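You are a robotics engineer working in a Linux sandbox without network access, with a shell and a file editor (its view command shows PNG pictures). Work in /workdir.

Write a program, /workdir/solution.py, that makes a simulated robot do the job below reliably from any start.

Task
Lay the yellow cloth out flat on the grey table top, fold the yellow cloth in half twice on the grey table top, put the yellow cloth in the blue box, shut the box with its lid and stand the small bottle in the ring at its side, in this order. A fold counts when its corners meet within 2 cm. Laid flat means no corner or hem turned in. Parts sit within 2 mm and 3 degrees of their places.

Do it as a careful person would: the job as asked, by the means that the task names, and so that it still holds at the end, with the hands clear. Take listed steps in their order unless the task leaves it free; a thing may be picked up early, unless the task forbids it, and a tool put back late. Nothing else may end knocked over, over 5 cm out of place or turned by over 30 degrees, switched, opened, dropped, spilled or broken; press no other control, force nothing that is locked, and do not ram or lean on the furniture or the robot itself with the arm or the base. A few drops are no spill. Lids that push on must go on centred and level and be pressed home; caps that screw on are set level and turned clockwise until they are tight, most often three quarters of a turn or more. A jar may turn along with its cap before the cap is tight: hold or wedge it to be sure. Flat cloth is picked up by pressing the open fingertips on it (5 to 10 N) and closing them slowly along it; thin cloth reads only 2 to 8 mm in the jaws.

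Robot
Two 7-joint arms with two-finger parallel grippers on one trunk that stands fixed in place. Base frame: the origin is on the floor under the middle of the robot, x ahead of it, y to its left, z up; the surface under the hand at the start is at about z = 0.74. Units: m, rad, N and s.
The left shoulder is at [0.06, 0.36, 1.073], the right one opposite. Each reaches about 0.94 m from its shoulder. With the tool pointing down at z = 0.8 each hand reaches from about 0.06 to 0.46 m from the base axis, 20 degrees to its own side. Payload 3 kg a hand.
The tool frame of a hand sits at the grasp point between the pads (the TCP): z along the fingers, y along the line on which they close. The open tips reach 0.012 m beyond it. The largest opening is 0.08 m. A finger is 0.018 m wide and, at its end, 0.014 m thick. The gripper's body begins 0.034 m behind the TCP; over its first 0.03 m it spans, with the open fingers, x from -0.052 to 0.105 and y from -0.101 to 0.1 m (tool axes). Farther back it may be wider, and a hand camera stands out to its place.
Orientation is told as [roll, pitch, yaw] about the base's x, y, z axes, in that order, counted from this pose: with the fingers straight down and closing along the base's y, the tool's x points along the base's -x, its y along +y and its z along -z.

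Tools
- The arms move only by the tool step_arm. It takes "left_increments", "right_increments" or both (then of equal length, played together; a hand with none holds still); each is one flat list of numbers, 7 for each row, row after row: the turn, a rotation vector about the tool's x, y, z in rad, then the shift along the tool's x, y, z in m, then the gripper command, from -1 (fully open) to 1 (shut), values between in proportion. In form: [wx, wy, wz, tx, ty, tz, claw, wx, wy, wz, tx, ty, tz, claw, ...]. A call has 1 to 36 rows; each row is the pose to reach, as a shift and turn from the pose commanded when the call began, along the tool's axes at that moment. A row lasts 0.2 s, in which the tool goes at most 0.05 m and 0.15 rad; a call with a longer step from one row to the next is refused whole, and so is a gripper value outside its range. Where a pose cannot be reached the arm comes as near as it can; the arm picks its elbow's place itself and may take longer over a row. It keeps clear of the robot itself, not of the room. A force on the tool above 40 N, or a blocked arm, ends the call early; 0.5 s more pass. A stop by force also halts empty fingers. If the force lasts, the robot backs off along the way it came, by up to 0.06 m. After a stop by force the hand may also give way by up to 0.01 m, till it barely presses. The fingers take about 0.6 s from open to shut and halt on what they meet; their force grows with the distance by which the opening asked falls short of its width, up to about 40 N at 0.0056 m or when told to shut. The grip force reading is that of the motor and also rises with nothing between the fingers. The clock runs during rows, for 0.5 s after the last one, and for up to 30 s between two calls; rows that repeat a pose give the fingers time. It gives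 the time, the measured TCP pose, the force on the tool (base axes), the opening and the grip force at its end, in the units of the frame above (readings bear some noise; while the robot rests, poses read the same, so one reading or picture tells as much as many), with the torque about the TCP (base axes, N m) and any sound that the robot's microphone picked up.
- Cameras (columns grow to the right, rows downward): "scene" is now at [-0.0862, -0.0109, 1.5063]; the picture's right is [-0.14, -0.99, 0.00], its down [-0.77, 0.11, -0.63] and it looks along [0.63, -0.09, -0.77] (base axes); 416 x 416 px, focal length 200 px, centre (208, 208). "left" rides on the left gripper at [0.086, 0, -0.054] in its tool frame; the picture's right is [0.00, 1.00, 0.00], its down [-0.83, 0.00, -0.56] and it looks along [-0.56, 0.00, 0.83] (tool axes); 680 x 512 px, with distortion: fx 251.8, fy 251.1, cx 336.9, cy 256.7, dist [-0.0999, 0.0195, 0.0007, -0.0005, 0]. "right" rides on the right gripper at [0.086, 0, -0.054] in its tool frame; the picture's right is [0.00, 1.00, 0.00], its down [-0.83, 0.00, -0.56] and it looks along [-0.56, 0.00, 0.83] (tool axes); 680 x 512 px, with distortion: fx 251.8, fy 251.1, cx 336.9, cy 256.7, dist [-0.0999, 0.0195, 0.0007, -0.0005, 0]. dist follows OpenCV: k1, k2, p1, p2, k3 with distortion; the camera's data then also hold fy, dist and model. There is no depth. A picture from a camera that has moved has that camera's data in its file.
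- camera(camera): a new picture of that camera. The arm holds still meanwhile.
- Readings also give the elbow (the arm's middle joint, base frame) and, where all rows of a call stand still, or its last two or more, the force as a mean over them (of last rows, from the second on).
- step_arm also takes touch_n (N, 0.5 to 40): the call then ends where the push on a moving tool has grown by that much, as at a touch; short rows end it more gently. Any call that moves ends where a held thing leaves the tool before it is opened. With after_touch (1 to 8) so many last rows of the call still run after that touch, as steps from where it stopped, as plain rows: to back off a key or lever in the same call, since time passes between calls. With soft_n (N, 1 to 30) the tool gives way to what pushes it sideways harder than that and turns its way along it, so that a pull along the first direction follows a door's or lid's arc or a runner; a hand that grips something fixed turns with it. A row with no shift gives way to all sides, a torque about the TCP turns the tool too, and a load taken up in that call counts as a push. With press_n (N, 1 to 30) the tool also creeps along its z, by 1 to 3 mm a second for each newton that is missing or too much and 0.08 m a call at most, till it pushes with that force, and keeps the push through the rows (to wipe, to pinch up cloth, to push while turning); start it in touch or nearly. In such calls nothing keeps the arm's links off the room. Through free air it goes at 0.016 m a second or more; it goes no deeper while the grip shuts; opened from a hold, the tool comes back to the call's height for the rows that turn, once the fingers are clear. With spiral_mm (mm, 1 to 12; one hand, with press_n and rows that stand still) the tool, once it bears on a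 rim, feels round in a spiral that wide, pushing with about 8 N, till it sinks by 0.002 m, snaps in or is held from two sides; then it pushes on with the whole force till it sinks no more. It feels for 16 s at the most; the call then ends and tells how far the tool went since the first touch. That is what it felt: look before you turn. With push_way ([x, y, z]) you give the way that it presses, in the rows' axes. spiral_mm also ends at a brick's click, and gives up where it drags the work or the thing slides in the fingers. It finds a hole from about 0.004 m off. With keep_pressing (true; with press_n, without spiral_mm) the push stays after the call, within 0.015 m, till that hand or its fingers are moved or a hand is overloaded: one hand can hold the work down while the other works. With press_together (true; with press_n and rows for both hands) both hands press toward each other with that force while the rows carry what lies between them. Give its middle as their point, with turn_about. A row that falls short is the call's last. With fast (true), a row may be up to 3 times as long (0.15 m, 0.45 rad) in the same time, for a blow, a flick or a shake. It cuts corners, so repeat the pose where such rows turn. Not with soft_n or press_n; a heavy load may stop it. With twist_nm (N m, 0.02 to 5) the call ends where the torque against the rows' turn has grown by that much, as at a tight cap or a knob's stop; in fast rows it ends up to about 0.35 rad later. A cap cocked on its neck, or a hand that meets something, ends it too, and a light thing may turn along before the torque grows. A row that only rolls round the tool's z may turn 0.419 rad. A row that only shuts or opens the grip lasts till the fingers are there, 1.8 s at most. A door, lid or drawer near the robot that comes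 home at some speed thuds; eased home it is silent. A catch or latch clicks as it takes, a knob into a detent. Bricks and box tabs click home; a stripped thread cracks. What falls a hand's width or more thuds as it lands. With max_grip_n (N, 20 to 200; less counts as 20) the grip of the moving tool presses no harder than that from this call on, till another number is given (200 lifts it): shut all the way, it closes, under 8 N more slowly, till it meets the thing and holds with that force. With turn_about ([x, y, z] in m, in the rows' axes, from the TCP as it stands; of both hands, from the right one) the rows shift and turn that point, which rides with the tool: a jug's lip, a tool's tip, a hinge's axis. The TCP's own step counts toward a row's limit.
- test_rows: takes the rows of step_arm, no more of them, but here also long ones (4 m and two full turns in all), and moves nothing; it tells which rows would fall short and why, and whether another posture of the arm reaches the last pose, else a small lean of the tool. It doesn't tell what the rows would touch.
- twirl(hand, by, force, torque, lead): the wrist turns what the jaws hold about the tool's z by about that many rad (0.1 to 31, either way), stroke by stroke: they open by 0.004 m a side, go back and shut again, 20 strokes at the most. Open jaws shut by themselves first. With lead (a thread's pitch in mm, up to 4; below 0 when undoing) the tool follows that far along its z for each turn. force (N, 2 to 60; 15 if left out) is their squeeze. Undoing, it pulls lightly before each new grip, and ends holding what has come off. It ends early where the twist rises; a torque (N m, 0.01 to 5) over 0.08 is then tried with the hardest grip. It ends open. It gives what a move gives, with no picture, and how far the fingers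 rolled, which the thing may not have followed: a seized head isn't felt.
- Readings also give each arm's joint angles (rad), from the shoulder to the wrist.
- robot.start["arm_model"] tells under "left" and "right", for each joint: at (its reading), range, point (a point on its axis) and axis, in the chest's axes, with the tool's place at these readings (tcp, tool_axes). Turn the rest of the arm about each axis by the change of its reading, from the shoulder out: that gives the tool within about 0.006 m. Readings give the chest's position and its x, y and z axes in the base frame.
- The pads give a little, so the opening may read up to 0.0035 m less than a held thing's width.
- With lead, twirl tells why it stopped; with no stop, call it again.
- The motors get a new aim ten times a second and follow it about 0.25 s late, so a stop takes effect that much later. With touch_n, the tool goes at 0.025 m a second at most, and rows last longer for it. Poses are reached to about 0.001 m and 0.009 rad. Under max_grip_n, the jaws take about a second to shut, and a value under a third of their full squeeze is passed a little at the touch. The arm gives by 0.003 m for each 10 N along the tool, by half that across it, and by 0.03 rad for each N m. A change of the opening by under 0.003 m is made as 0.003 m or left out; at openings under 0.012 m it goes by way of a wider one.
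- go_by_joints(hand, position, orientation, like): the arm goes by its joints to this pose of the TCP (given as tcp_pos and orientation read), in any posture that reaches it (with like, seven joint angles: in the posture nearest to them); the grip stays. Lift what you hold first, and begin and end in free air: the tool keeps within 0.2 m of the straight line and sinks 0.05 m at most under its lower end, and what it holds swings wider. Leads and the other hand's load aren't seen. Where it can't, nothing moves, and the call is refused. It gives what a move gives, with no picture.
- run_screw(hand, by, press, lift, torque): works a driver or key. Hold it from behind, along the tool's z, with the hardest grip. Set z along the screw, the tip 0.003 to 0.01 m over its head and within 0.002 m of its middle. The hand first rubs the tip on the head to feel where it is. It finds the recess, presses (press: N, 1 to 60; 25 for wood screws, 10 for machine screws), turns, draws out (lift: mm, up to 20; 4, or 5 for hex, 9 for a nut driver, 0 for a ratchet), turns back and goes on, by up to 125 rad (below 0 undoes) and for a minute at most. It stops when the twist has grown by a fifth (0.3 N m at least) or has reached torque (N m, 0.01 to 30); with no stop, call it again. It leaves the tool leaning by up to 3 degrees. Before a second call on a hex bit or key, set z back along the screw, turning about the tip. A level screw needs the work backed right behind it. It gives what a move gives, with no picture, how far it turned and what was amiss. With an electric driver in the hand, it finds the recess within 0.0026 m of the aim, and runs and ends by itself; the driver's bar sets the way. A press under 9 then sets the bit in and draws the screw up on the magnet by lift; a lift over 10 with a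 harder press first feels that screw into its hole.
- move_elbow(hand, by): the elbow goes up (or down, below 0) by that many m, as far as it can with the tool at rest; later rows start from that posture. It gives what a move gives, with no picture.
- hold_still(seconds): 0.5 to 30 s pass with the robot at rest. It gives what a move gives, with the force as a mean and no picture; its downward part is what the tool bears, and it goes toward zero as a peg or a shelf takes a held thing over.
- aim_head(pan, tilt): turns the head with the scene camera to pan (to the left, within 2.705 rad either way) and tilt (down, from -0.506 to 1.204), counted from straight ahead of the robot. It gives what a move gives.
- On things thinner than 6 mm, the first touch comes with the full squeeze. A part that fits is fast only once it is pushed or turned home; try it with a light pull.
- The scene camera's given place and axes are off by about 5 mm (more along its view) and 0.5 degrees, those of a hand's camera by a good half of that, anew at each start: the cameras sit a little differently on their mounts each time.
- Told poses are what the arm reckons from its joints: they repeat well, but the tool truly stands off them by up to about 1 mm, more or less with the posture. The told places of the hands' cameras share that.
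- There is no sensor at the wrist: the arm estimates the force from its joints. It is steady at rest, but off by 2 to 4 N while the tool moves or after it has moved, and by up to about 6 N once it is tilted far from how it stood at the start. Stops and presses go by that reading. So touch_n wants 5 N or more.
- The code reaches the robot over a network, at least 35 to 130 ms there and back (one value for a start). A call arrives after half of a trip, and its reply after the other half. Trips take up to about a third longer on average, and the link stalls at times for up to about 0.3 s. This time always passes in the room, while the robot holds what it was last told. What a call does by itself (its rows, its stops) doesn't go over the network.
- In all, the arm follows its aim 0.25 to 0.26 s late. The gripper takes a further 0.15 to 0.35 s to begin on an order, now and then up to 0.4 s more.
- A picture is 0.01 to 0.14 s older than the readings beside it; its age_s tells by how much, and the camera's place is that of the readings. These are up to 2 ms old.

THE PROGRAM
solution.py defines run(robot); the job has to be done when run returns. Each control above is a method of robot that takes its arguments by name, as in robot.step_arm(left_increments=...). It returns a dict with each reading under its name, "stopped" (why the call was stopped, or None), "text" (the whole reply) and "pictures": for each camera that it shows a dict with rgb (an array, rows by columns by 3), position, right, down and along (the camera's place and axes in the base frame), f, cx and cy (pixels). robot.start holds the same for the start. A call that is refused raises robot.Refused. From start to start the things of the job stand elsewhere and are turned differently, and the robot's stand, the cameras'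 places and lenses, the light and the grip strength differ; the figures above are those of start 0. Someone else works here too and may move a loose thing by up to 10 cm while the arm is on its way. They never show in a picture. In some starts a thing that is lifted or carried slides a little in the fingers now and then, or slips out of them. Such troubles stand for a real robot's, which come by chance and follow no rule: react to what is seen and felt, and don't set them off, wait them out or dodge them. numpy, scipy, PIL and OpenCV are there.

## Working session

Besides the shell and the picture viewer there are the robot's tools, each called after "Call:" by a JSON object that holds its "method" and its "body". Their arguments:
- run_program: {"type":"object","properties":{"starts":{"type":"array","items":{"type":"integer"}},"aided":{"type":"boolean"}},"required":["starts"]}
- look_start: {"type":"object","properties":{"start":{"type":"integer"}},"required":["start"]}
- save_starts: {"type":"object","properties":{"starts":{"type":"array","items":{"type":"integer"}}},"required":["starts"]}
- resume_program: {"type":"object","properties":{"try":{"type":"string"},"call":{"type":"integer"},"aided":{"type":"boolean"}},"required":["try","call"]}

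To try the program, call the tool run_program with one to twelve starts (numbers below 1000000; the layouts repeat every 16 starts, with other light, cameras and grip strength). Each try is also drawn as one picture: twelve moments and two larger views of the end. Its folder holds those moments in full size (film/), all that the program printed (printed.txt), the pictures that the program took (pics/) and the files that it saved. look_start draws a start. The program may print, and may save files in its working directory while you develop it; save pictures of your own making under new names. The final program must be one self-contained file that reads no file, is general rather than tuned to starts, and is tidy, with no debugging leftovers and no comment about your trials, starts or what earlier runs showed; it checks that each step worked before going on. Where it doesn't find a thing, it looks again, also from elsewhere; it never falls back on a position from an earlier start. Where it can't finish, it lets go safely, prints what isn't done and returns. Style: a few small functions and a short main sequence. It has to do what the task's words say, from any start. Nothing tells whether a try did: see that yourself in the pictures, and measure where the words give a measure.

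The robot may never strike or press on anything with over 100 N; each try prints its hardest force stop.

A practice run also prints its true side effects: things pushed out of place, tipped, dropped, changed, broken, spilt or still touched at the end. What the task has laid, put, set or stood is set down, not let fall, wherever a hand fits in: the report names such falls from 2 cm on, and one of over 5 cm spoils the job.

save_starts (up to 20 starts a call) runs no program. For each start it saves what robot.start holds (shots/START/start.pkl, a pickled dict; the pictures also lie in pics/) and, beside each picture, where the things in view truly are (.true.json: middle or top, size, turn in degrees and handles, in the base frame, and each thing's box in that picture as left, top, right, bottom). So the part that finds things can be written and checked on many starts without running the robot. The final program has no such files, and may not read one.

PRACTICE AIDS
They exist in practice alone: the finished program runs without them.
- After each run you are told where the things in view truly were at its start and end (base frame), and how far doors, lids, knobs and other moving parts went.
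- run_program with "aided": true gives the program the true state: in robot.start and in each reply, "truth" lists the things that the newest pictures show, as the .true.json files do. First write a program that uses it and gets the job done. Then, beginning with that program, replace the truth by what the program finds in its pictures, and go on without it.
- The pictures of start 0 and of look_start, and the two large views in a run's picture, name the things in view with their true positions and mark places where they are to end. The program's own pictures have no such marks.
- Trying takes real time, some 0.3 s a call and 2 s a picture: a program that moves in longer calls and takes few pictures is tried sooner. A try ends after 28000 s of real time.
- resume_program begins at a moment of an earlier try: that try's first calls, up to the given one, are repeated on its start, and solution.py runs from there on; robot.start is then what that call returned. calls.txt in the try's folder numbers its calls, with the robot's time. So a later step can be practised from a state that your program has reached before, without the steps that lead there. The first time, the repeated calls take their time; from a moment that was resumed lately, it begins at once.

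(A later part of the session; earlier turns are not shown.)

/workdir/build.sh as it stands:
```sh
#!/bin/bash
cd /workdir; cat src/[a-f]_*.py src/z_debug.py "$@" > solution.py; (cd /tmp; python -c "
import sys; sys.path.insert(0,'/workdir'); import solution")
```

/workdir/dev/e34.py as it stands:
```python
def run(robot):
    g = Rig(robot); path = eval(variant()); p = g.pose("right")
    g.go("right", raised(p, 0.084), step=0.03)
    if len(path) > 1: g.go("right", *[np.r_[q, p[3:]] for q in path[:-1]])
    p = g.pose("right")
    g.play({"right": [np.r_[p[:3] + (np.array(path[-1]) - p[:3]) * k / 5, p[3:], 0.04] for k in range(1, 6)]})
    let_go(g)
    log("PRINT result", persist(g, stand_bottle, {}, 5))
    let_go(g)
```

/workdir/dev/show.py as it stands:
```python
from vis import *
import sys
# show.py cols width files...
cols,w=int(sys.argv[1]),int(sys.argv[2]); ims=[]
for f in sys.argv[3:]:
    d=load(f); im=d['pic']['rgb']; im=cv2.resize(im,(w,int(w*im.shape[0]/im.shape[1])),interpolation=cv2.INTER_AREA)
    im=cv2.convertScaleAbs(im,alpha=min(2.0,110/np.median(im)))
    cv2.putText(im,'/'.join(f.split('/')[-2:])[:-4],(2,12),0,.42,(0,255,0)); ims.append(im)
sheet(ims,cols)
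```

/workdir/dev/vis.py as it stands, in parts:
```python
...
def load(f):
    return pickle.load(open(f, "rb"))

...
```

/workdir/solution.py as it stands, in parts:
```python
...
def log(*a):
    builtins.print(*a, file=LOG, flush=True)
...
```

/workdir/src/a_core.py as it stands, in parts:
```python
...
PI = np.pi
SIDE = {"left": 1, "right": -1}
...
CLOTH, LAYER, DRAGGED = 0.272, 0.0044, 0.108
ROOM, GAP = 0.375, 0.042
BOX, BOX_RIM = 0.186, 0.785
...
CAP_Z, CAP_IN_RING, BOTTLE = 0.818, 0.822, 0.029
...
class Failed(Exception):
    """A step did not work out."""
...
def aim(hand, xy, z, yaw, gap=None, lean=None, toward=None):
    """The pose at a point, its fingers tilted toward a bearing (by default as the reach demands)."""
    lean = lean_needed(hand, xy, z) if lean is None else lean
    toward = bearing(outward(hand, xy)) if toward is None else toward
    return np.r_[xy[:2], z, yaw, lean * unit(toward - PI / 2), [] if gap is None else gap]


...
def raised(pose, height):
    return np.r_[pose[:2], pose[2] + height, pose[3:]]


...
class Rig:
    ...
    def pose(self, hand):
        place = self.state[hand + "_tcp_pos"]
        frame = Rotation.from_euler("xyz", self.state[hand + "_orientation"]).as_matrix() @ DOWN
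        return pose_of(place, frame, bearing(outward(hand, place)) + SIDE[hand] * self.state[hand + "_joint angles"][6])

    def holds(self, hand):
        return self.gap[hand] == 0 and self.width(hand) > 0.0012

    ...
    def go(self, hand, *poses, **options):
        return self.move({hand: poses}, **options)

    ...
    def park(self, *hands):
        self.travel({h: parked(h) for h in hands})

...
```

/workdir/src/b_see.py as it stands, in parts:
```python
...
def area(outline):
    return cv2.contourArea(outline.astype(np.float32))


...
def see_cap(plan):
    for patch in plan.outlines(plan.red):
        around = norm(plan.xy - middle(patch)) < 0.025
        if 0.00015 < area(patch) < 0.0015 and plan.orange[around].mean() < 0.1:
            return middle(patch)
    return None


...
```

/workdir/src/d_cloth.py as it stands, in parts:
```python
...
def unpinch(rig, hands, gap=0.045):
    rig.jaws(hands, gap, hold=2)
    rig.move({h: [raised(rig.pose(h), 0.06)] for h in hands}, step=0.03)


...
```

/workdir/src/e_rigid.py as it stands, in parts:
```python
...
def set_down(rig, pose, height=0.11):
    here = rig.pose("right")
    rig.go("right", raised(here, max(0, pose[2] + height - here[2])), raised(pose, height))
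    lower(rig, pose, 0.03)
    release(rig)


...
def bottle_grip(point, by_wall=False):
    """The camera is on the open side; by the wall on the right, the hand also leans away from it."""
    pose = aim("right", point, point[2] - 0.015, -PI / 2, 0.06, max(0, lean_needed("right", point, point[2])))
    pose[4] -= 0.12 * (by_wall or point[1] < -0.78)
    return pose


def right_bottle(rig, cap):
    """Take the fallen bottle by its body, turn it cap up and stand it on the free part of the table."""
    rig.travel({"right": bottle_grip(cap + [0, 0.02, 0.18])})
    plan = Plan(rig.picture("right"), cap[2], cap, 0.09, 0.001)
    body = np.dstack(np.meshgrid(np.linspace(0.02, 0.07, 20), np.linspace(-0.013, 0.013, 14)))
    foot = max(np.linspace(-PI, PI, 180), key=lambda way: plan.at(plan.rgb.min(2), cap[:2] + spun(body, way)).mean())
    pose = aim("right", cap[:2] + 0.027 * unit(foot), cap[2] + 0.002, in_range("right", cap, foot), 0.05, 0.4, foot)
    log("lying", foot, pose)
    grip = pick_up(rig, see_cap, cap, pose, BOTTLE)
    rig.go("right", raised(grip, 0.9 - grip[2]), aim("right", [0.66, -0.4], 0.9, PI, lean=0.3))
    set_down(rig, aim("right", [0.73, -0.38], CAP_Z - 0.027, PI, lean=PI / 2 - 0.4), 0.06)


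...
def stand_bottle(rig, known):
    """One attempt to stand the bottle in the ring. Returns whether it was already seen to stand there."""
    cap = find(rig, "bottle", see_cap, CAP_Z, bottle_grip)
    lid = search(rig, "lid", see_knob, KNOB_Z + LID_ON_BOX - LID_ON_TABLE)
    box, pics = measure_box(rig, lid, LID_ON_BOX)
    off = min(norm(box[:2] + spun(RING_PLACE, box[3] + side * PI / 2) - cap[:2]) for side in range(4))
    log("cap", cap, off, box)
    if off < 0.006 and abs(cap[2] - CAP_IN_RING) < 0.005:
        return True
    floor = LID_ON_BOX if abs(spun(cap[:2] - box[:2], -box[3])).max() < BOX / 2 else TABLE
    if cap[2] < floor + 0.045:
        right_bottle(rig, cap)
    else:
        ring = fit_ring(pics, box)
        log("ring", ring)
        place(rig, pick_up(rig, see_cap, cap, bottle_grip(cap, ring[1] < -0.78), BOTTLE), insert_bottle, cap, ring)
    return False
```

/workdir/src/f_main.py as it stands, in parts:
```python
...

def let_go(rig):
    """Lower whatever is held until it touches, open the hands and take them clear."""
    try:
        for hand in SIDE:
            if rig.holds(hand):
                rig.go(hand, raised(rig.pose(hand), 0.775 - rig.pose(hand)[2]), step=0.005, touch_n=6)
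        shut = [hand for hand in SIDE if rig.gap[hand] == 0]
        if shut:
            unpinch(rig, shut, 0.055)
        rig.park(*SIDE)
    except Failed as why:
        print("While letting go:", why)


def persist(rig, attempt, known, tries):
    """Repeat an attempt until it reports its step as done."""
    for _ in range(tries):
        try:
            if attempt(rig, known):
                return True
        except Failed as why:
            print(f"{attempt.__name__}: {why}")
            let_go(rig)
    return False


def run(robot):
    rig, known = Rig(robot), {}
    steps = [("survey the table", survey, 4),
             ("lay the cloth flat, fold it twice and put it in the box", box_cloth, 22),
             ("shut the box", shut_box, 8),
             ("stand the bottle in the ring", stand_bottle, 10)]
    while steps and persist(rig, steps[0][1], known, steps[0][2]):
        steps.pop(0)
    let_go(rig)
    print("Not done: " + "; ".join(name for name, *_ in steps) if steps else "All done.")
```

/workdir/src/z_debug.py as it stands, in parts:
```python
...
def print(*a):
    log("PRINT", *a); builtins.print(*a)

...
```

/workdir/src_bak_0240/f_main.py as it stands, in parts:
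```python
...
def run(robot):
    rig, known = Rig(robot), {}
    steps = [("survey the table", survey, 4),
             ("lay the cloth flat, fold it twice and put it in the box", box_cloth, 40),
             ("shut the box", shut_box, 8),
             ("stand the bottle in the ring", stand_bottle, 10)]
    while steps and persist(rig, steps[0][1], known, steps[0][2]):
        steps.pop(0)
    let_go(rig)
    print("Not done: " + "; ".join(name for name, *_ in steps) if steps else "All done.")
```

Call:
{"method": "resume_program", "body": {"try": "104_start11", "call": 178, "aided": true}}

```text
start 11: the program ran to its end; ended at 455 s after 70 calls; force stops 0; side effects: none; picture: runs/108_start11/film.png
truly, at the start (base frame, m): yellow cloth middle [0.515, -0.414, 0.756], its own corners [[0.49, -0.421, 0.742], [0.518, -0.537, 0.744], [0.591, -0.512, 0.743], [0.595, -0.34, 0.743]], 42% lying open; grey table top top [0.597, -0.153, 0.74], turned 90.0 degrees; cloth box top [0.373, -0.67, 0.744], turned -90.0 degrees; blue box middle [0.373, -0.689, 0.762], turned -90.0 degrees; blue lid middle [0.637, -0.72, 0.757], turned -139.0 degrees; small bottle middle [0.359, -0.841, 0.787], turned -95.0 degrees; folded orange t-shirt middle [0.449, -0.115, 0.771], turned -89.0 degrees; folded orange t-shirt middle [0.452, -0.11, 0.75], turned -91.0 degrees; orange t-shirt middle [0.474, 0.284, 0.766], its own corners (two of the hem, then the upper outer ends) [[0.492, 0.277, 0.741], [0.458, 0.335, 0.741], [0.436, 0.371, 0.745], [0.54, 0.211, 0.741]], the middle of its top edge [0.474, 0.399, 0.741], 24% lying open
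truly, at the end (base frame, m): yellow cloth middle [0.372, -0.666, 0.757], its own corners [[0.435, -0.595, 0.76], [0.427, -0.595, 0.752], [0.444, -0.601, 0.747], [0.432, -0.606, 0.768]], 26% lying open; grey table top top [0.597, -0.153, 0.74], turned 90.0 degrees; cloth box top [0.373, -0.671, 0.744], turned -90.0 degrees; blue box middle [0.373, -0.689, 0.762], turned -90.0 degrees; blue lid middle [0.374, -0.671, 0.796], turned 179.0 degrees; small bottle middle [0.602, -0.402, 0.755], turned 107.0 degrees; orange t-shirt middle [0.474, 0.284, 0.766], its own corners (two of the hem, then the upper outer ends) [[0.492, 0.277, 0.741], [0.458, 0.335, 0.741], [0.436, 0.371, 0.745], [0.54, 0.211, 0.741]], the middle of its top edge [0.474, 0.399, 0.741], 24% lying open; folded orange t-shirt middle [0.449, -0.115, 0.771], turned -89.0 degrees; folded orange t-shirt middle [0.452, -0.11, 0.75], turned -91.0 degrees
stand_bottle: an arm fell short of its aim
While letting go: an arm fell short of its aim
stand_bottle: the thing is no longer where it was seen
stand_bottle: the thing is no longer where it was seen
stand_bottle: the thing is no longer where it was seen
stand_bottle: the thing is no longer where it was seen
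```

```bash
cd /workdir; grep -v "shot" runs/108*/log.txt | grep -v -E "search|measure_box|locate|park" | sed -E 's/ +/ /g; s/ E=.*q=/ q=/' | cut -c1-190 | head -40
```

```text
VARIANT [(0.55,-0.6,0.888),(0.5,-0.53,0.888)]
t=329.9 run R [ 0.358 -0.841 0.887 -1.571 -0.12 0. ] F=[0.0, -0.6, -1.4] w=0.0286 gf=43 q=[-1.1 0.3 0. 2.2 -0.2 0.5 0.7] 
t=332.9 run R [ 0.548 -0.602 0.887 -1.571 -0.122 0. ] F=[0.7, -0.2, -0.3] w=0.0286 gf=43 q=[-0.7 0.3 0.2 2.3 -0.3 0.6 1.4] 
t=335.2 run R [ 0.501 -0.529 0.889 -1.571 -0.122 0. ] F=[-1.3, -1.3, -1.0] w=0.0396 gf=0 q=[-0.6 0.1 0.2 2.5 -0.3 0.5 1.5] 
box [ 0.3734 -0.6724 0.788 -0.0113 0. 0. ] [ 0.0003 0.0031 0.0013 -0.0061 0.0017 0.0011] 0.9379032258064515
cap [ 0.5919 -0.5122 0.7537] 0.16970142958867027 [ 0.3734 -0.6724 0.788 -0.0113 0. 0. ]
t=366.6 right_bottle R [ 0.592 -0.492 0.92 -1.573 0.002 -0. ] F=[-0.3, 0.6, -0.8] w=0.0595 gf=0 q=[-0.7 0.2 0.4 2.2 -0.1 0.7 1.4] 
lying -2.1587480245337685 [ 0.5769 -0.5347 0.7557 -2.1587 -0.3328 0.2219 0.05 ]
t=370.9 pick_up R [ 0.576 -0.536 0.805 -2.162 -0.336 0.226] F=[0.3, -0.3, -1.4] w=0.0497 gf=0 q=[ 0.5 0.7 -0.7 2.1 0.1 0.7 1.9] 
t=373.6 pick_up R [ 0.577 -0.534 0.756 -2.161 -0.336 0.225] F=[-0.4, -1.3, 0.3] w=0.0497 gf=0 q=[ 0.5 0.8 -0.7 2.1 0.3 0.6 1.8] 
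t=375.5 pick_up R [ 0.578 -0.535 0.756 -2.162 -0.329 0.224] F=[-0.2, -0.2, -0.8] w=0.029 gf=43 q=[ 0.5 0.8 -0.7 2.1 0.3 0.6 1.8] 
t=386.1 right_bottle R [ 0.659 -0.4 0.9 3.144 -0.024 -0.297] F=[-0.5, -0.8, -0.3] w=0.029 gf=43 q=[-0.3 0.3 0.2 2.2 -0.2 0.3 -3.1] 
t=390.4 set_down R [ 0.726 -0.382 0.857 3.148 -0.02 -1.091] F=[-0.7, 0.1, -1.5] w=0.0288 gf=43 q=[-1.4 1.7 1.3 2.1 -2.9 0.8 -1.9] 
t=391.2 lower R [ 0.727 -0.382 0.855 3.149 -0.02 -1.089] F=[-1.2, -0.1, 0.1] w=0.0288 gf=43 q=[-1.4 1.7 1.3 2.1 -2.9 0.8 -1.9] SHORT 0.034 
PRINT stand_bottle: an arm fell short of its aim
t=392.9 let_go R [ 0.727 -0.382 0.841 3.151 -0.018 -1.078] F=[0.6, 0.2, -0.3] w=0.0288 gf=43 q=[-1.4 1.7 1.3 2.1 -2.9 0.8 -1.9] SHORT 0.066 
PRINT While letting go: an arm fell short of its aim
PRINT stand_bottle: the thing is no longer where it was seen
PRINT stand_bottle: the thing is no longer where it was seen
PRINT stand_bottle: the thing is no longer where it was seen
PRINT stand_bottle: the thing is no longer where it was seen
PRINT result False
```

```bash
cd /workdir && grep -A14 "While letting" runs/108*/log.txt | sed -E 's/ +/ /g; s/ F=.*q=/ q=/' | cut -c1-130; python - <<'E'
import pickle,glob
d=pickle.load(open(glob.glob('/workdir/shots/*/start.pkl')[0],'rb'))
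for j in d['arm_model']['right']['joints'] if 'joints' in d['arm_model']['right'] else d['arm_model']['right']: print(j)
E
cd dev; ls ../runs/108*/ | grep pkl | tail -12 | head -6; python show.py 4 380 $(ls ../runs/108*/s*pkl | tail -8 | head -4)
```

```text
PRINT While letting go: an arm fell short of its aim
t=393.9 search R [ 0.728 -0.382 0.9 3.155 -0.01 -1.074] q=[-1.3 1.4 1.3 2.1 -2.7 0.7 -1.7] 
t=401.1 search R [ 0.57 -0.55 1.121 0. -0.002 0.251] q=[-1.5 0.9 1.7 1.7 -0.8 1.8 0.2] heard: thud
 shot 12 right find-search [[0.435, -0.595, 0.76], [0.427, -0.595, 0.752], [0.444, -0.601, 0.747], [0.432, -0.606, 0.768]] 0.26
t=408.5 search R [ 0.62 -0.15 1.121 -0.002 -0.002 0.252] q=[ 0.6 0.3 -0.4 1.5 0.2 1.6 0.3] 
 shot 13 right find-search [[0.435, -0.595, 0.76], [0.427, -0.595, 0.752], [0.444, -0.601, 0.747], [0.432, -0.606, 0.768]] 0.26
t=414.1 locate R [ 0.571 -0.357 0.923 -1.574 0.003 -0.002] q=[ 0.2 0.1 -0.2 2.4 0. 0.7 1.5] 
 shot 14 right locate-look_closely [[0.435, -0.595, 0.76], [0.427, -0.595, 0.752], [0.444, -0.601, 0.747], [0.432, -0.606, 0.768]]
PRINT stand_bottle: the thing is no longer where it was seen
t=417.4 park L [ 0.55 0.42 1.05 0.002 0. -0.002] q=[ 0.2 -0.1 -0.3 2.3 -0. 1. -0.1] 
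t=418.8 search R [ 0.569 -0.55 1.12 -0.002 -0.004 0.25 ] q=[ 0. 0.1 -0.4 1.8 -0. 1.5 -0.3] 
 shot 15 right find-search [[0.435, -0.595, 0.76], [0.427, -0.595, 0.752], [0.444, -0.601, 0.747], [0.432, -0.606, 0.768]] 0.26
t=422.8 search R [ 0.62 -0.15 1.122 0.002 -0.003 0.25 ] q=[0.1 0.3 0.3 1.5 0. 1.6 0.4] 
 shot 16 right find-search [[0.435, -0.595, 0.76], [0.427, -0.595, 0.752], [0.444, -0.601, 0.747], [0.432, -0.606, 0.768]] 0.26
t=426.1 locate R [ 0.57 -0.356 0.922 -1.576 0.009 0.002] q=[-0. 0.1 0. 2.4 0. 0.7 1.6] 
at
range
point
axis
slides
tcp
tool_axes
s012_right_find-search.pkl
s013_right_find-search.pkl
s014_right_locate-look_closely.pkl
s015_right_find-search.pkl
s016_right_find-search.pkl
s017_right_locate-look_closely.pkl
```

View /tmp/m.png

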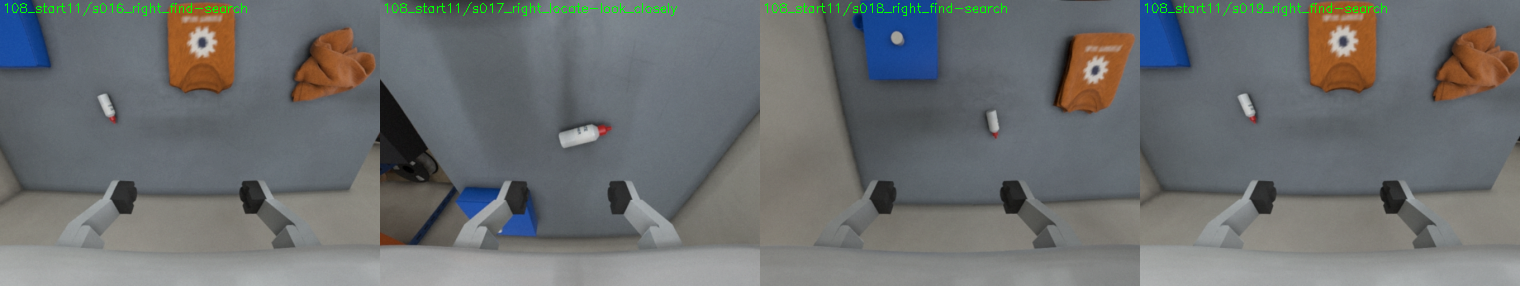

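```bash
cd /workdir && python - <<'E'
import pickle,glob
d=pickle.load(open(glob.glob('/workdir/shots/*/start.pkl')[0],'rb'))
print(d['arm_model']['right']['range'])
s=open('src/b_see.py').read()
s=s.replace("if 0.00015 < area(patch) < 0.0015","if 0.00007 < area(patch) < 0.0015")
open('src/b_see.py','w').write(s)
s=open('src/e_rigid.py').read()
s=s.replace('''    rig.go("right", raised(grip, 0.9 - grip[2]), aim("right", [0.66, -0.4], 0.9, PI, lean=0.3))
    set_down(rig, aim("right", [0.73, -0.38], CAP_Z - 0.027, PI, lean=PI / 2 - 0.4), 0.06)
''','''    rig.go("right", raised(grip, 0.9 - grip[2]), aim("right", [0.7, -0.35], 0.9, -PI / 2, lean=0.4, toward=PI / 2))
    set_down(rig, aim("right", [0.7, -0.28], CAP_Z - 0.027, -PI / 2, lean=PI / 2 - 0.4, toward=PI / 2), 0.06)
''')
open('src/e_rigid.py','w').write(s)
s=open('src/f_main.py').read()
a=s.index('def let_go'); b=s.index('def persist')
s=s[:a]+'''def let_go(rig):
    """Lower whatever is held until it touches, open the hands and take them clear."""
    for hand in SIDE:
        with suppress(Failed):
            if rig.holds(hand):
                rig.go(hand, raised(rig.pose(hand), 0.775 - rig.pose(hand)[2]), step=0.005, touch_n=6)
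    with suppress(Failed):
        if shut := [hand for hand in SIDE if rig.gap[hand] == 0]:
            unpinch(rig, shut, 0.055)
    with suppress(Failed):
        rig.park(*SIDE)


'''+s[b:]
open('src/f_main.py','w').write(s)
E
./build.sh dev/e34.py; printf '[(0.55,-0.6,0.888),(0.5,-0.53,0.888)]\n' > /tmp/queue
```

```text
[[-2.86234, 2.86234], [-1.72788, 1.72788], [-2.86234, 2.86234], [0.10472, 3.03687], [-2.86234, 2.86234], [-0.57596, 3.12414], [-3.64774, 2.07694]]
```

Call:
{"method": "resume_program", "body": {"try": "104_start11", "call": 178, "aided": true}}

```text
start 11: the program ran to its end; ended at 459 s after 76 calls; force stops 0; side effects: none; picture: runs/109_start11/film.png
truly, at the start (base frame, m): yellow cloth middle [0.515, -0.414, 0.756], its own corners [[0.49, -0.421, 0.742], [0.518, -0.537, 0.744], [0.591, -0.512, 0.743], [0.595, -0.34, 0.743]], 42% lying open; grey table top top [0.597, -0.153, 0.74], turned 90.0 degrees; cloth box top [0.373, -0.67, 0.744], turned -90.0 degrees; blue box middle [0.373, -0.689, 0.762], turned -90.0 degrees; blue lid middle [0.637, -0.72, 0.757], turned -139.0 degrees; small bottle middle [0.359, -0.841, 0.787], turned -95.0 degrees; folded orange t-shirt middle [0.449, -0.115, 0.771], turned -89.0 degrees; folded orange t-shirt middle [0.452, -0.11, 0.75], turned -91.0 degrees; orange t-shirt middle [0.474, 0.284, 0.766], its own corners (two of the hem, then the upper outer ends) [[0.492, 0.277, 0.741], [0.458, 0.335, 0.741], [0.436, 0.371, 0.745], [0.54, 0.211, 0.741]], the middle of its top edge [0.474, 0.399, 0.741], 24% lying open
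truly, at the end (base frame, m): grey table top top [0.597, -0.153, 0.74], turned 90.0 degrees; cloth box top [0.373, -0.671, 0.744], turned -90.0 degrees; blue box middle [0.373, -0.689, 0.762], turned -90.0 degrees; blue lid middle [0.374, -0.671, 0.796], turned 179.0 degrees; small bottle middle [0.317, -0.781, 0.791], turned -57.0 degrees; orange t-shirt middle [0.474, 0.284, 0.766], its own corners (two of the hem, then the upper outer ends) [[0.492, 0.277, 0.741], [0.458, 0.335, 0.741], [0.436, 0.371, 0.745], [0.54, 0.211, 0.741]], the middle of its top edge [0.474, 0.399, 0.741], 24% lying open; folded orange t-shirt middle [0.449, -0.115, 0.771], turned -89.0 degrees; folded orange t-shirt middle [0.452, -0.11, 0.75], turned -91.0 degrees
```

```bash
cd /workdir; grep -v "shot" runs/109*/log.txt | grep -v -E "search|measure_box|locate|park" | sed -E 's/ +/ /g; s/ E=.*q=/ q=/' | cut -c1-190 | tail -n +10 | head -40
```

```text
t=368.2 pick_up R [ 0.577 -0.534 0.757 -2.159 -0.334 0.223] F=[0.8, -1.0, 1.0] w=0.0497 gf=0 q=[ 0.5 0.8 -0.7 2.1 0.3 0.6 1.8] 
t=370.1 pick_up R [ 0.577 -0.534 0.757 -2.159 -0.334 0.223] F=[0.8, -0.9, 1.0] w=0.0288 gf=43 q=[ 0.5 0.8 -0.7 2.1 0.3 0.6 1.8] 
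t=373.1 right_bottle R [ 0.7 -0.349 0.9 -1.57 0.4 -0.003] F=[-0.7, 0.5, -2.1] w=0.0288 gf=43 q=[ 0.3 0.5 -0.4 1.8 0.7 1. 1. ] 
t=375.1 set_down R [ 0.7 -0.28 0.851 -1.572 1.169 -0.003] F=[0.1, 1.0, -1.8] w=0.0288 gf=43 q=[-0. 0.8 -0.1 1.7 1.3 1.4 0.7] 
t=375.9 lower R [ 0.7 -0.281 0.82 -1.576 1.174 0.001] F=[0.4, 0.7, -1.6] w=0.0288 gf=43 q=[-0. 0.9 -0.1 1.6 1.3 1.4 0.7] 
t=379.4 lower R [ 0.7 -0.28 0.796 -1.576 1.172 0.003] F=[-0.2, 1.3, 0.8] w=0.0288 gf=43 q=[-0. 0.9 -0.1 1.6 1.3 1.4 0.6] STOP stopped in row 14 (right hand): the force on the tool changed by
t=381.7 release R [ 0.7 -0.28 0.796 -1.571 1.167 0.001] F=[0.9, 1.0, 0.2] w=0.0547 gf=0 q=[-0. 0.9 -0.1 1.6 1.3 1.4 0.6] 
t=382.9 release R [ 0.699 -0.344 0.823 -1.57 1.167 0.002] F=[1.0, 2.7, -2.1] w=0.0547 gf=0 q=[-0.1 0.9 -0.2 1.6 1.2 1.5 0.6] 
box [ 0.3734 -0.6723 0.788 -0.0114 0. 0. ] [ 0.0002 0.0005 0.0001 0.0015 -0.0009 -0. ] 0.9483870967741934
cap [ 0.698 -0.2795 0.8179] 0.38962253748515124 [ 0.3734 -0.6723 0.788 -0.0114 0. 0. ]
ring [ 0.317 -0.7822]
t=410.3 pick_up R [ 0.698 -0.278 0.851 -1.569 -0.12 -0.002] F=[0.0, 0.0, -0.6] w=0.0598 gf=0 q=[-0.2 0.6 0.4 1.8 -0.5 0.8 2. ] 
t=413.0 pick_up R [ 0.698 -0.28 0.803 -1.569 -0.118 -0.002] F=[-0.6, -0.3, 1.0] w=0.0598 gf=0 q=[ 0. 0.7 0.1 1.8 -0.3 0.7 1.9] 
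t=414.9 pick_up R [ 0.698 -0.28 0.803 -1.567 -0.12 0.005] F=[-0.2, -1.5, 0.7] w=0.0286 gf=43 q=[ 0. 0.7 0.1 1.8 -0.3 0.7 1.9] 
t=420.7 insert_bottle R [ 0.315 -0.782 0.858 -1.574 -0.127 0.003] F=[-0.7, 0.5, 0.1] w=0.0286 gf=44 q=[-0.7 0.2 -0.3 2.5 -0. 0.3 0.6] 
t=421.5 lower R [ 0.317 -0.782 0.847 -1.566 -0.119 0.002] F=[-1.2, -0.1, 0.0] w=0.0286 gf=43 q=[-0.8 0.2 -0.2 2.5 -0. 0.3 0.6] 
t=426.5 lower R [ 0.317 -0.783 0.807 -1.566 -0.119 0.002] F=[-0.4, -0.3, 1.1] w=0.0286 gf=43 q=[-0.8 0.4 -0.2 2.5 0. 0.2 0.6] STOP stopped in row 22 (right hand): the force on the tool chang
high -0.00031024824223024883
t=428.9 release R [ 0.317 -0.783 0.807 -1.566 -0.119 0.002] F=[-0.5, -0.2, 0.9] w=0.0547 gf=0 q=[-0.8 0.4 -0.2 2.5 0. 0.2 0.6] 
t=430.1 release R [ 0.318 -0.775 0.876 -1.566 -0.119 0.004] F=[-0.2, -1.1, -1.8] w=0.0547 gf=0 q=[-0.7 0.2 -0.3 2.5 -0.1 0.4 0.6] 
box [ 0.3732 -0.6723 0.788 -0.0132 0. 0. ] [-0.0005 -0.0008 0.0001 -0.0022 0.0015 0.0019] 0.9838709677419353
cap [ 0.3165 -0.7827 0.8225] 0.0003090036277570998 [ 0.3732 -0.6723 0.788 -0.0132 0. 0. ]
PRINT result True
```

```bash
cd /workdir && printf '[(0.42,-0.76,0.888),(0.40,-0.70,0.888)]\n[(0.45,-0.82,0.888),(0.5,-0.79,0.888)]\n' > /tmp/queue
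```

```text
(no output)
```

Call:
{"method": "resume_program", "body": {"try": "104_start11", "call": 178, "aided": true}}

```text
start 11: the program ran to its end; ended at 406 s after 49 calls; force stops 0; side effects: none; picture: runs/110_start11/film.png
truly, at the start (base frame, m): yellow cloth middle [0.515, -0.414, 0.756], its own corners [[0.49, -0.421, 0.742], [0.518, -0.537, 0.744], [0.591, -0.512, 0.743], [0.595, -0.34, 0.743]], 42% lying open; grey table top top [0.597, -0.153, 0.74], turned 90.0 degrees; cloth box top [0.373, -0.67, 0.744], turned -90.0 degrees; blue box middle [0.373, -0.689, 0.762], turned -90.0 degrees; blue lid middle [0.637, -0.72, 0.757], turned -139.0 degrees; small bottle middle [0.359, -0.841, 0.787], turned -95.0 degrees; folded orange t-shirt middle [0.449, -0.115, 0.771], turned -89.0 degrees; folded orange t-shirt middle [0.452, -0.11, 0.75], turned -91.0 degrees; orange t-shirt middle [0.474, 0.284, 0.766], its own corners (two of the hem, then the upper outer ends) [[0.492, 0.277, 0.741], [0.458, 0.335, 0.741], [0.436, 0.371, 0.745], [0.54, 0.211, 0.741]], the middle of its top edge [0.474, 0.399, 0.741], 24% lying open
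truly, at the end (base frame, m): grey table top top [0.597, -0.153, 0.74], turned 90.0 degrees; cloth box top [0.373, -0.672, 0.744], turned -90.0 degrees; blue box middle [0.373, -0.69, 0.762], turned -90.0 degrees; blue lid middle [0.374, -0.673, 0.796], turned 180.0 degrees; small bottle middle [0.317, -0.783, 0.791], turned -95.0 degrees; orange t-shirt middle [0.474, 0.284, 0.766], its own corners (two of the hem, then the upper outer ends) [[0.492, 0.277, 0.741], [0.458, 0.335, 0.741], [0.436, 0.371, 0.745], [0.54, 0.211, 0.741]], the middle of its top edge [0.474, 0.399, 0.741], 24% lying open; folded orange t-shirt middle [0.449, -0.115, 0.771], turned -89.0 degrees; folded orange t-shirt middle [0.452, -0.11, 0.75], turned -91.0 degrees
```

Call:
{"method": "resume_program", "body": {"try": "104_start11", "call": 178, "aided": true}}

```text
start 11: the program ran to its end; ended at 517 s after 112 calls; force stops 5, the hardest at 40 N; side effects: none; picture: runs/111_start11/film.png
truly, at the start (base frame, m): yellow cloth middle [0.515, -0.414, 0.756], its own corners [[0.49, -0.421, 0.742], [0.518, -0.537, 0.744], [0.591, -0.512, 0.743], [0.595, -0.34, 0.743]], 42% lying open; grey table top top [0.597, -0.153, 0.74], turned 90.0 degrees; cloth box top [0.373, -0.67, 0.744], turned -90.0 degrees; blue box middle [0.373, -0.689, 0.762], turned -90.0 degrees; blue lid middle [0.637, -0.72, 0.757], turned -139.0 degrees; small bottle middle [0.359, -0.841, 0.787], turned -95.0 degrees; folded orange t-shirt middle [0.449, -0.115, 0.771], turned -89.0 degrees; folded orange t-shirt middle [0.452, -0.11, 0.75], turned -91.0 degrees; orange t-shirt middle [0.474, 0.284, 0.766], its own corners (two of the hem, then the upper outer ends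) [[0.492, 0.277, 0.741], [0.458, 0.335, 0.741], [0.436, 0.371, 0.745], [0.54, 0.211, 0.741]], the middle of its top edge [0.474, 0.399, 0.741], 24% lying open
truly, at the end (base frame, m): grey table top top [0.597, -0.153, 0.74], turned 90.0 degrees; cloth box top [0.373, -0.671, 0.744], turned -90.0 degrees; blue box middle [0.373, -0.689, 0.762], turned -90.0 degrees; blue lid middle [0.374, -0.671, 0.796], turned 179.0 degrees; small bottle middle [0.515, -0.809, 0.755], turned -86.0 degrees; orange t-shirt middle [0.474, 0.284, 0.766], its own corners (two of the hem, then the upper outer ends) [[0.492, 0.277, 0.741], [0.458, 0.335, 0.741], [0.436, 0.371, 0.745], [0.54, 0.211, 0.741]], the middle of its top edge [0.474, 0.399, 0.741], 24% lying open; folded orange t-shirt middle [0.449, -0.115, 0.771], turned -89.0 degrees; folded orange t-shirt middle [0.452, -0.11, 0.75], turned -91.0 degrees
stand_bottle: stopped in row 14 (right hand): the force on the tool passed its limit at 40 N (the readings are from after the stop)
stand_bottle: stopped in row 15 (right hand): the force on the tool passed its limit at 40 N (the readings are from after the stop)
stand_bottle: stopped in row 15 (right hand): the force on the tool passed its limit at 40 N (the readings are from after the stop)
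stand_bottle: stopped in row 18 (right hand): the force on the tool passed its limit at 40 N (the readings are from after the stop)
stand_bottle: stopped in row 9 (right hand): the force on the tool passed its limit at 40 N (the readings are from after the stop)
```

```bash
cd /workdir; for r in 110 111; do echo == $r; grep -E "^(cap|lying|PRINT|high)|STOP|pick_up R" runs/$r*/log.txt | sed -E 's/ +/ /g; s/ E=.*q=/ q=/' | cut -c1-170 | head -24; done
```

```text
== 110
cap [ 0.418 -0.7508 0.8652] 0.06934348249161697 [ 0.3733 -0.6724 0.788 -0.0117 0. 0. ]
t=361.9 pick_up R [ 0.418 -0.75 0.899 -1.56 -0.117 0.002] F=[0.2, -1.5, -0.6] w=0.0595 gf=0 q=[-1. 0.2 0.2 2.4 -0.2 0.5 0.9] 
t=364.6 pick_up R [ 0.418 -0.751 0.851 -1.571 -0.121 0.002] F=[0.5, -0.1, 0.2] w=0.0595 gf=0 q=[-1. 0.3 0.1 2.3 -0.3 0.4 1. ] 
t=366.5 pick_up R [ 0.418 -0.751 0.851 -1.576 -0.12 0.003] F=[-0.4, 0.0, 0.1] w=0.0286 gf=43 q=[-1. 0.3 0.1 2.3 -0.3 0.4 1. ] 
t=374.4 lower R [ 0.317 -0.782 0.807 -1.576 -0.12 0.003] F=[0.4, -0.5, 1.8] w=0.0286 gf=42 q=[-1.1 0.4 0. 2.5 -0.3 0.2 0.8] STOP stopped in row 23 (right hand): the force
high -0.0006794408757246906
cap [ 0.317 -0.7851 0.8218] 0.0009497721326035164 [ 0.3731 -0.6737 0.788 -0.0072 0. 0. ]
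PRINT result True
== 111
cap [ 0.5469 -0.8028 0.7559] 0.09736216344572034 [ 0.3732 -0.6725 0.788 -0.0122 0. 0. ]
lying -2.966084684115503 [ 0.5204 -0.8075 0.7579 -2.9661 -0.0698 0.3939 0.05 ]
t=363.9 pick_up R [ 0.525 -0.803 0.896 -2.948 -0.086 0.384] F=[-1.1, 0.3, -1.0] w=0.0509 gf=0 q=[-0. 0.8 -0.8 1.6 0.3 1.2 2.1] STOP stopped in row 14 (right hand): the fo
PRINT stand_bottle: stopped in row 14 (right hand): the force on the tool passed its limit at 40 N (the readings are from after the stop)
cap [ 0.5471 -0.8071 0.7575] 0.10098278086377781 [ 0.3732 -0.6723 0.788 -0.0122 0. 0. ]
lying -3.071389465800077 [ 0.5202 -0.809 0.7595 -3.0714 -0.0281 0.399 0.05 ]
t=398.1 pick_up R [ 0.529 -0.803 0.895 -3.029 -0.08 0.397] F=[-0.2, 0.8, -0.5] w=0.0499 gf=0 q=[ 0.1 0.9 -1. 1.6 0.4 1.2 2.1] STOP stopped in row 15 (right hand): the for
PRINT stand_bottle: stopped in row 15 (right hand): the force on the tool passed its limit at 40 N (the readings are from after the stop)
cap [ 0.5476 -0.807 0.7582] 0.10111571145879572 [ 0.3733 -0.6723 0.788 -0.0117 0. 0. ]
lying -3.071389465800077 [ 0.5206 -0.8089 0.7602 -3.0714 -0.0281 0.399 0.05 ]
t=433.5 pick_up R [ 0.528 -0.802 0.899 -3.012 -0.076 0.392] F=[0.2, -0.2, -1.8] w=0.0499 gf=0 q=[ 0. 0.9 -0.9 1.6 0.4 1.2 2.1] STOP stopped in row 15 (right hand): the fo
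PRINT stand_bottle: stopped in row 15 (right hand): the force on the tool passed its limit at 40 N (the readings are from after the stop)
cap [ 0.5479 -0.808 0.7563] 0.10180956025022435 [ 0.3735 -0.6726 0.788 -0.0122 0. 0. ]
lying -3.106491059694935 [ 0.5209 -0.809 0.7583 3.1767 -0.014 0.3998 0.05 ]
t=473.4 pick_up R [ 0.524 -0.802 0.903 2.914 -0.047 0.356] F=[-0.2, 0.3, -0.7] w=0.0509 gf=0 q=[-1.3 0.8 0.8 1.6 -0.8 1.4 -3.2] STOP stopped in row 18 (right hand): the f
PRINT stand_bottle: stopped in row 18 (right hand): the force on the tool passed its limit at 40 N (the readings are from after the stop)
cap [ 0.5475 -0.8084 0.756 ] 0.10202184301907029 [ 0.3733 -0.6725 0.788 -0.0118 0. 0. ]
lying -3.106491059694935 [ 0.5205 -0.8093 0.758 3.1767 -0.014 0.3998 0.05 ]
t=510.6 pick_up R [ 0.532 -0.799 0.908 1.821 -0.104 0.264] F=[0.6, 0.4, -1.5] w=0.0535 gf=0 q=[-1.2 0.7 0.6 1.7 -0.7 1.2 -2.1] STOP stopped in row 9 (right hand): the for
PRINT stand_bottle: stopped in row 9 (right hand): the force on the tool passed its limit at 40 N (the readings are from after the stop)
PRINT result False
```

```bash
cd /workdir && python - <<'E'
s=open('src/e_rigid.py').read()
s=s.replace('''    log("lying", foot, pose)
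''','''    log("lying", foot, pose)
    if pose[1] < BY_WALL and np.sin(foot) > -0.8:
        raise Failed("the bottle lies too near the wall for the hand")
''').replace("point[1] < -0.78","point[1] < BY_WALL").replace("ring[1] < -0.78","ring[1] < BY_WALL")
open('src/e_rigid.py','w').write(s)
s=open('src/a_core.py').read()
s=s.replace("ROOM, GAP = 0.375, 0.042","ROOM, BY_WALL, GAP = 0.375, -0.78, 0.042")
open('src/a_core.py','w').write(s)
s=open('src/f_main.py').read()
s=s.replace("box_cloth, 22)","box_cloth, 40)").replace("except Failed as why:\n            print(f\"{attempt","except (Failed, IndexError, ValueError) as why:\n            print(f\"{attempt")
open('src/f_main.py','w').write(s)
E
./build.sh; grep -n "except" solution.py
```

```text
117:        except self.robot.Refused as why:
559:    except Slipped:
865:    except Failed:
992:        except (Failed, IndexError, ValueError) as why:
```

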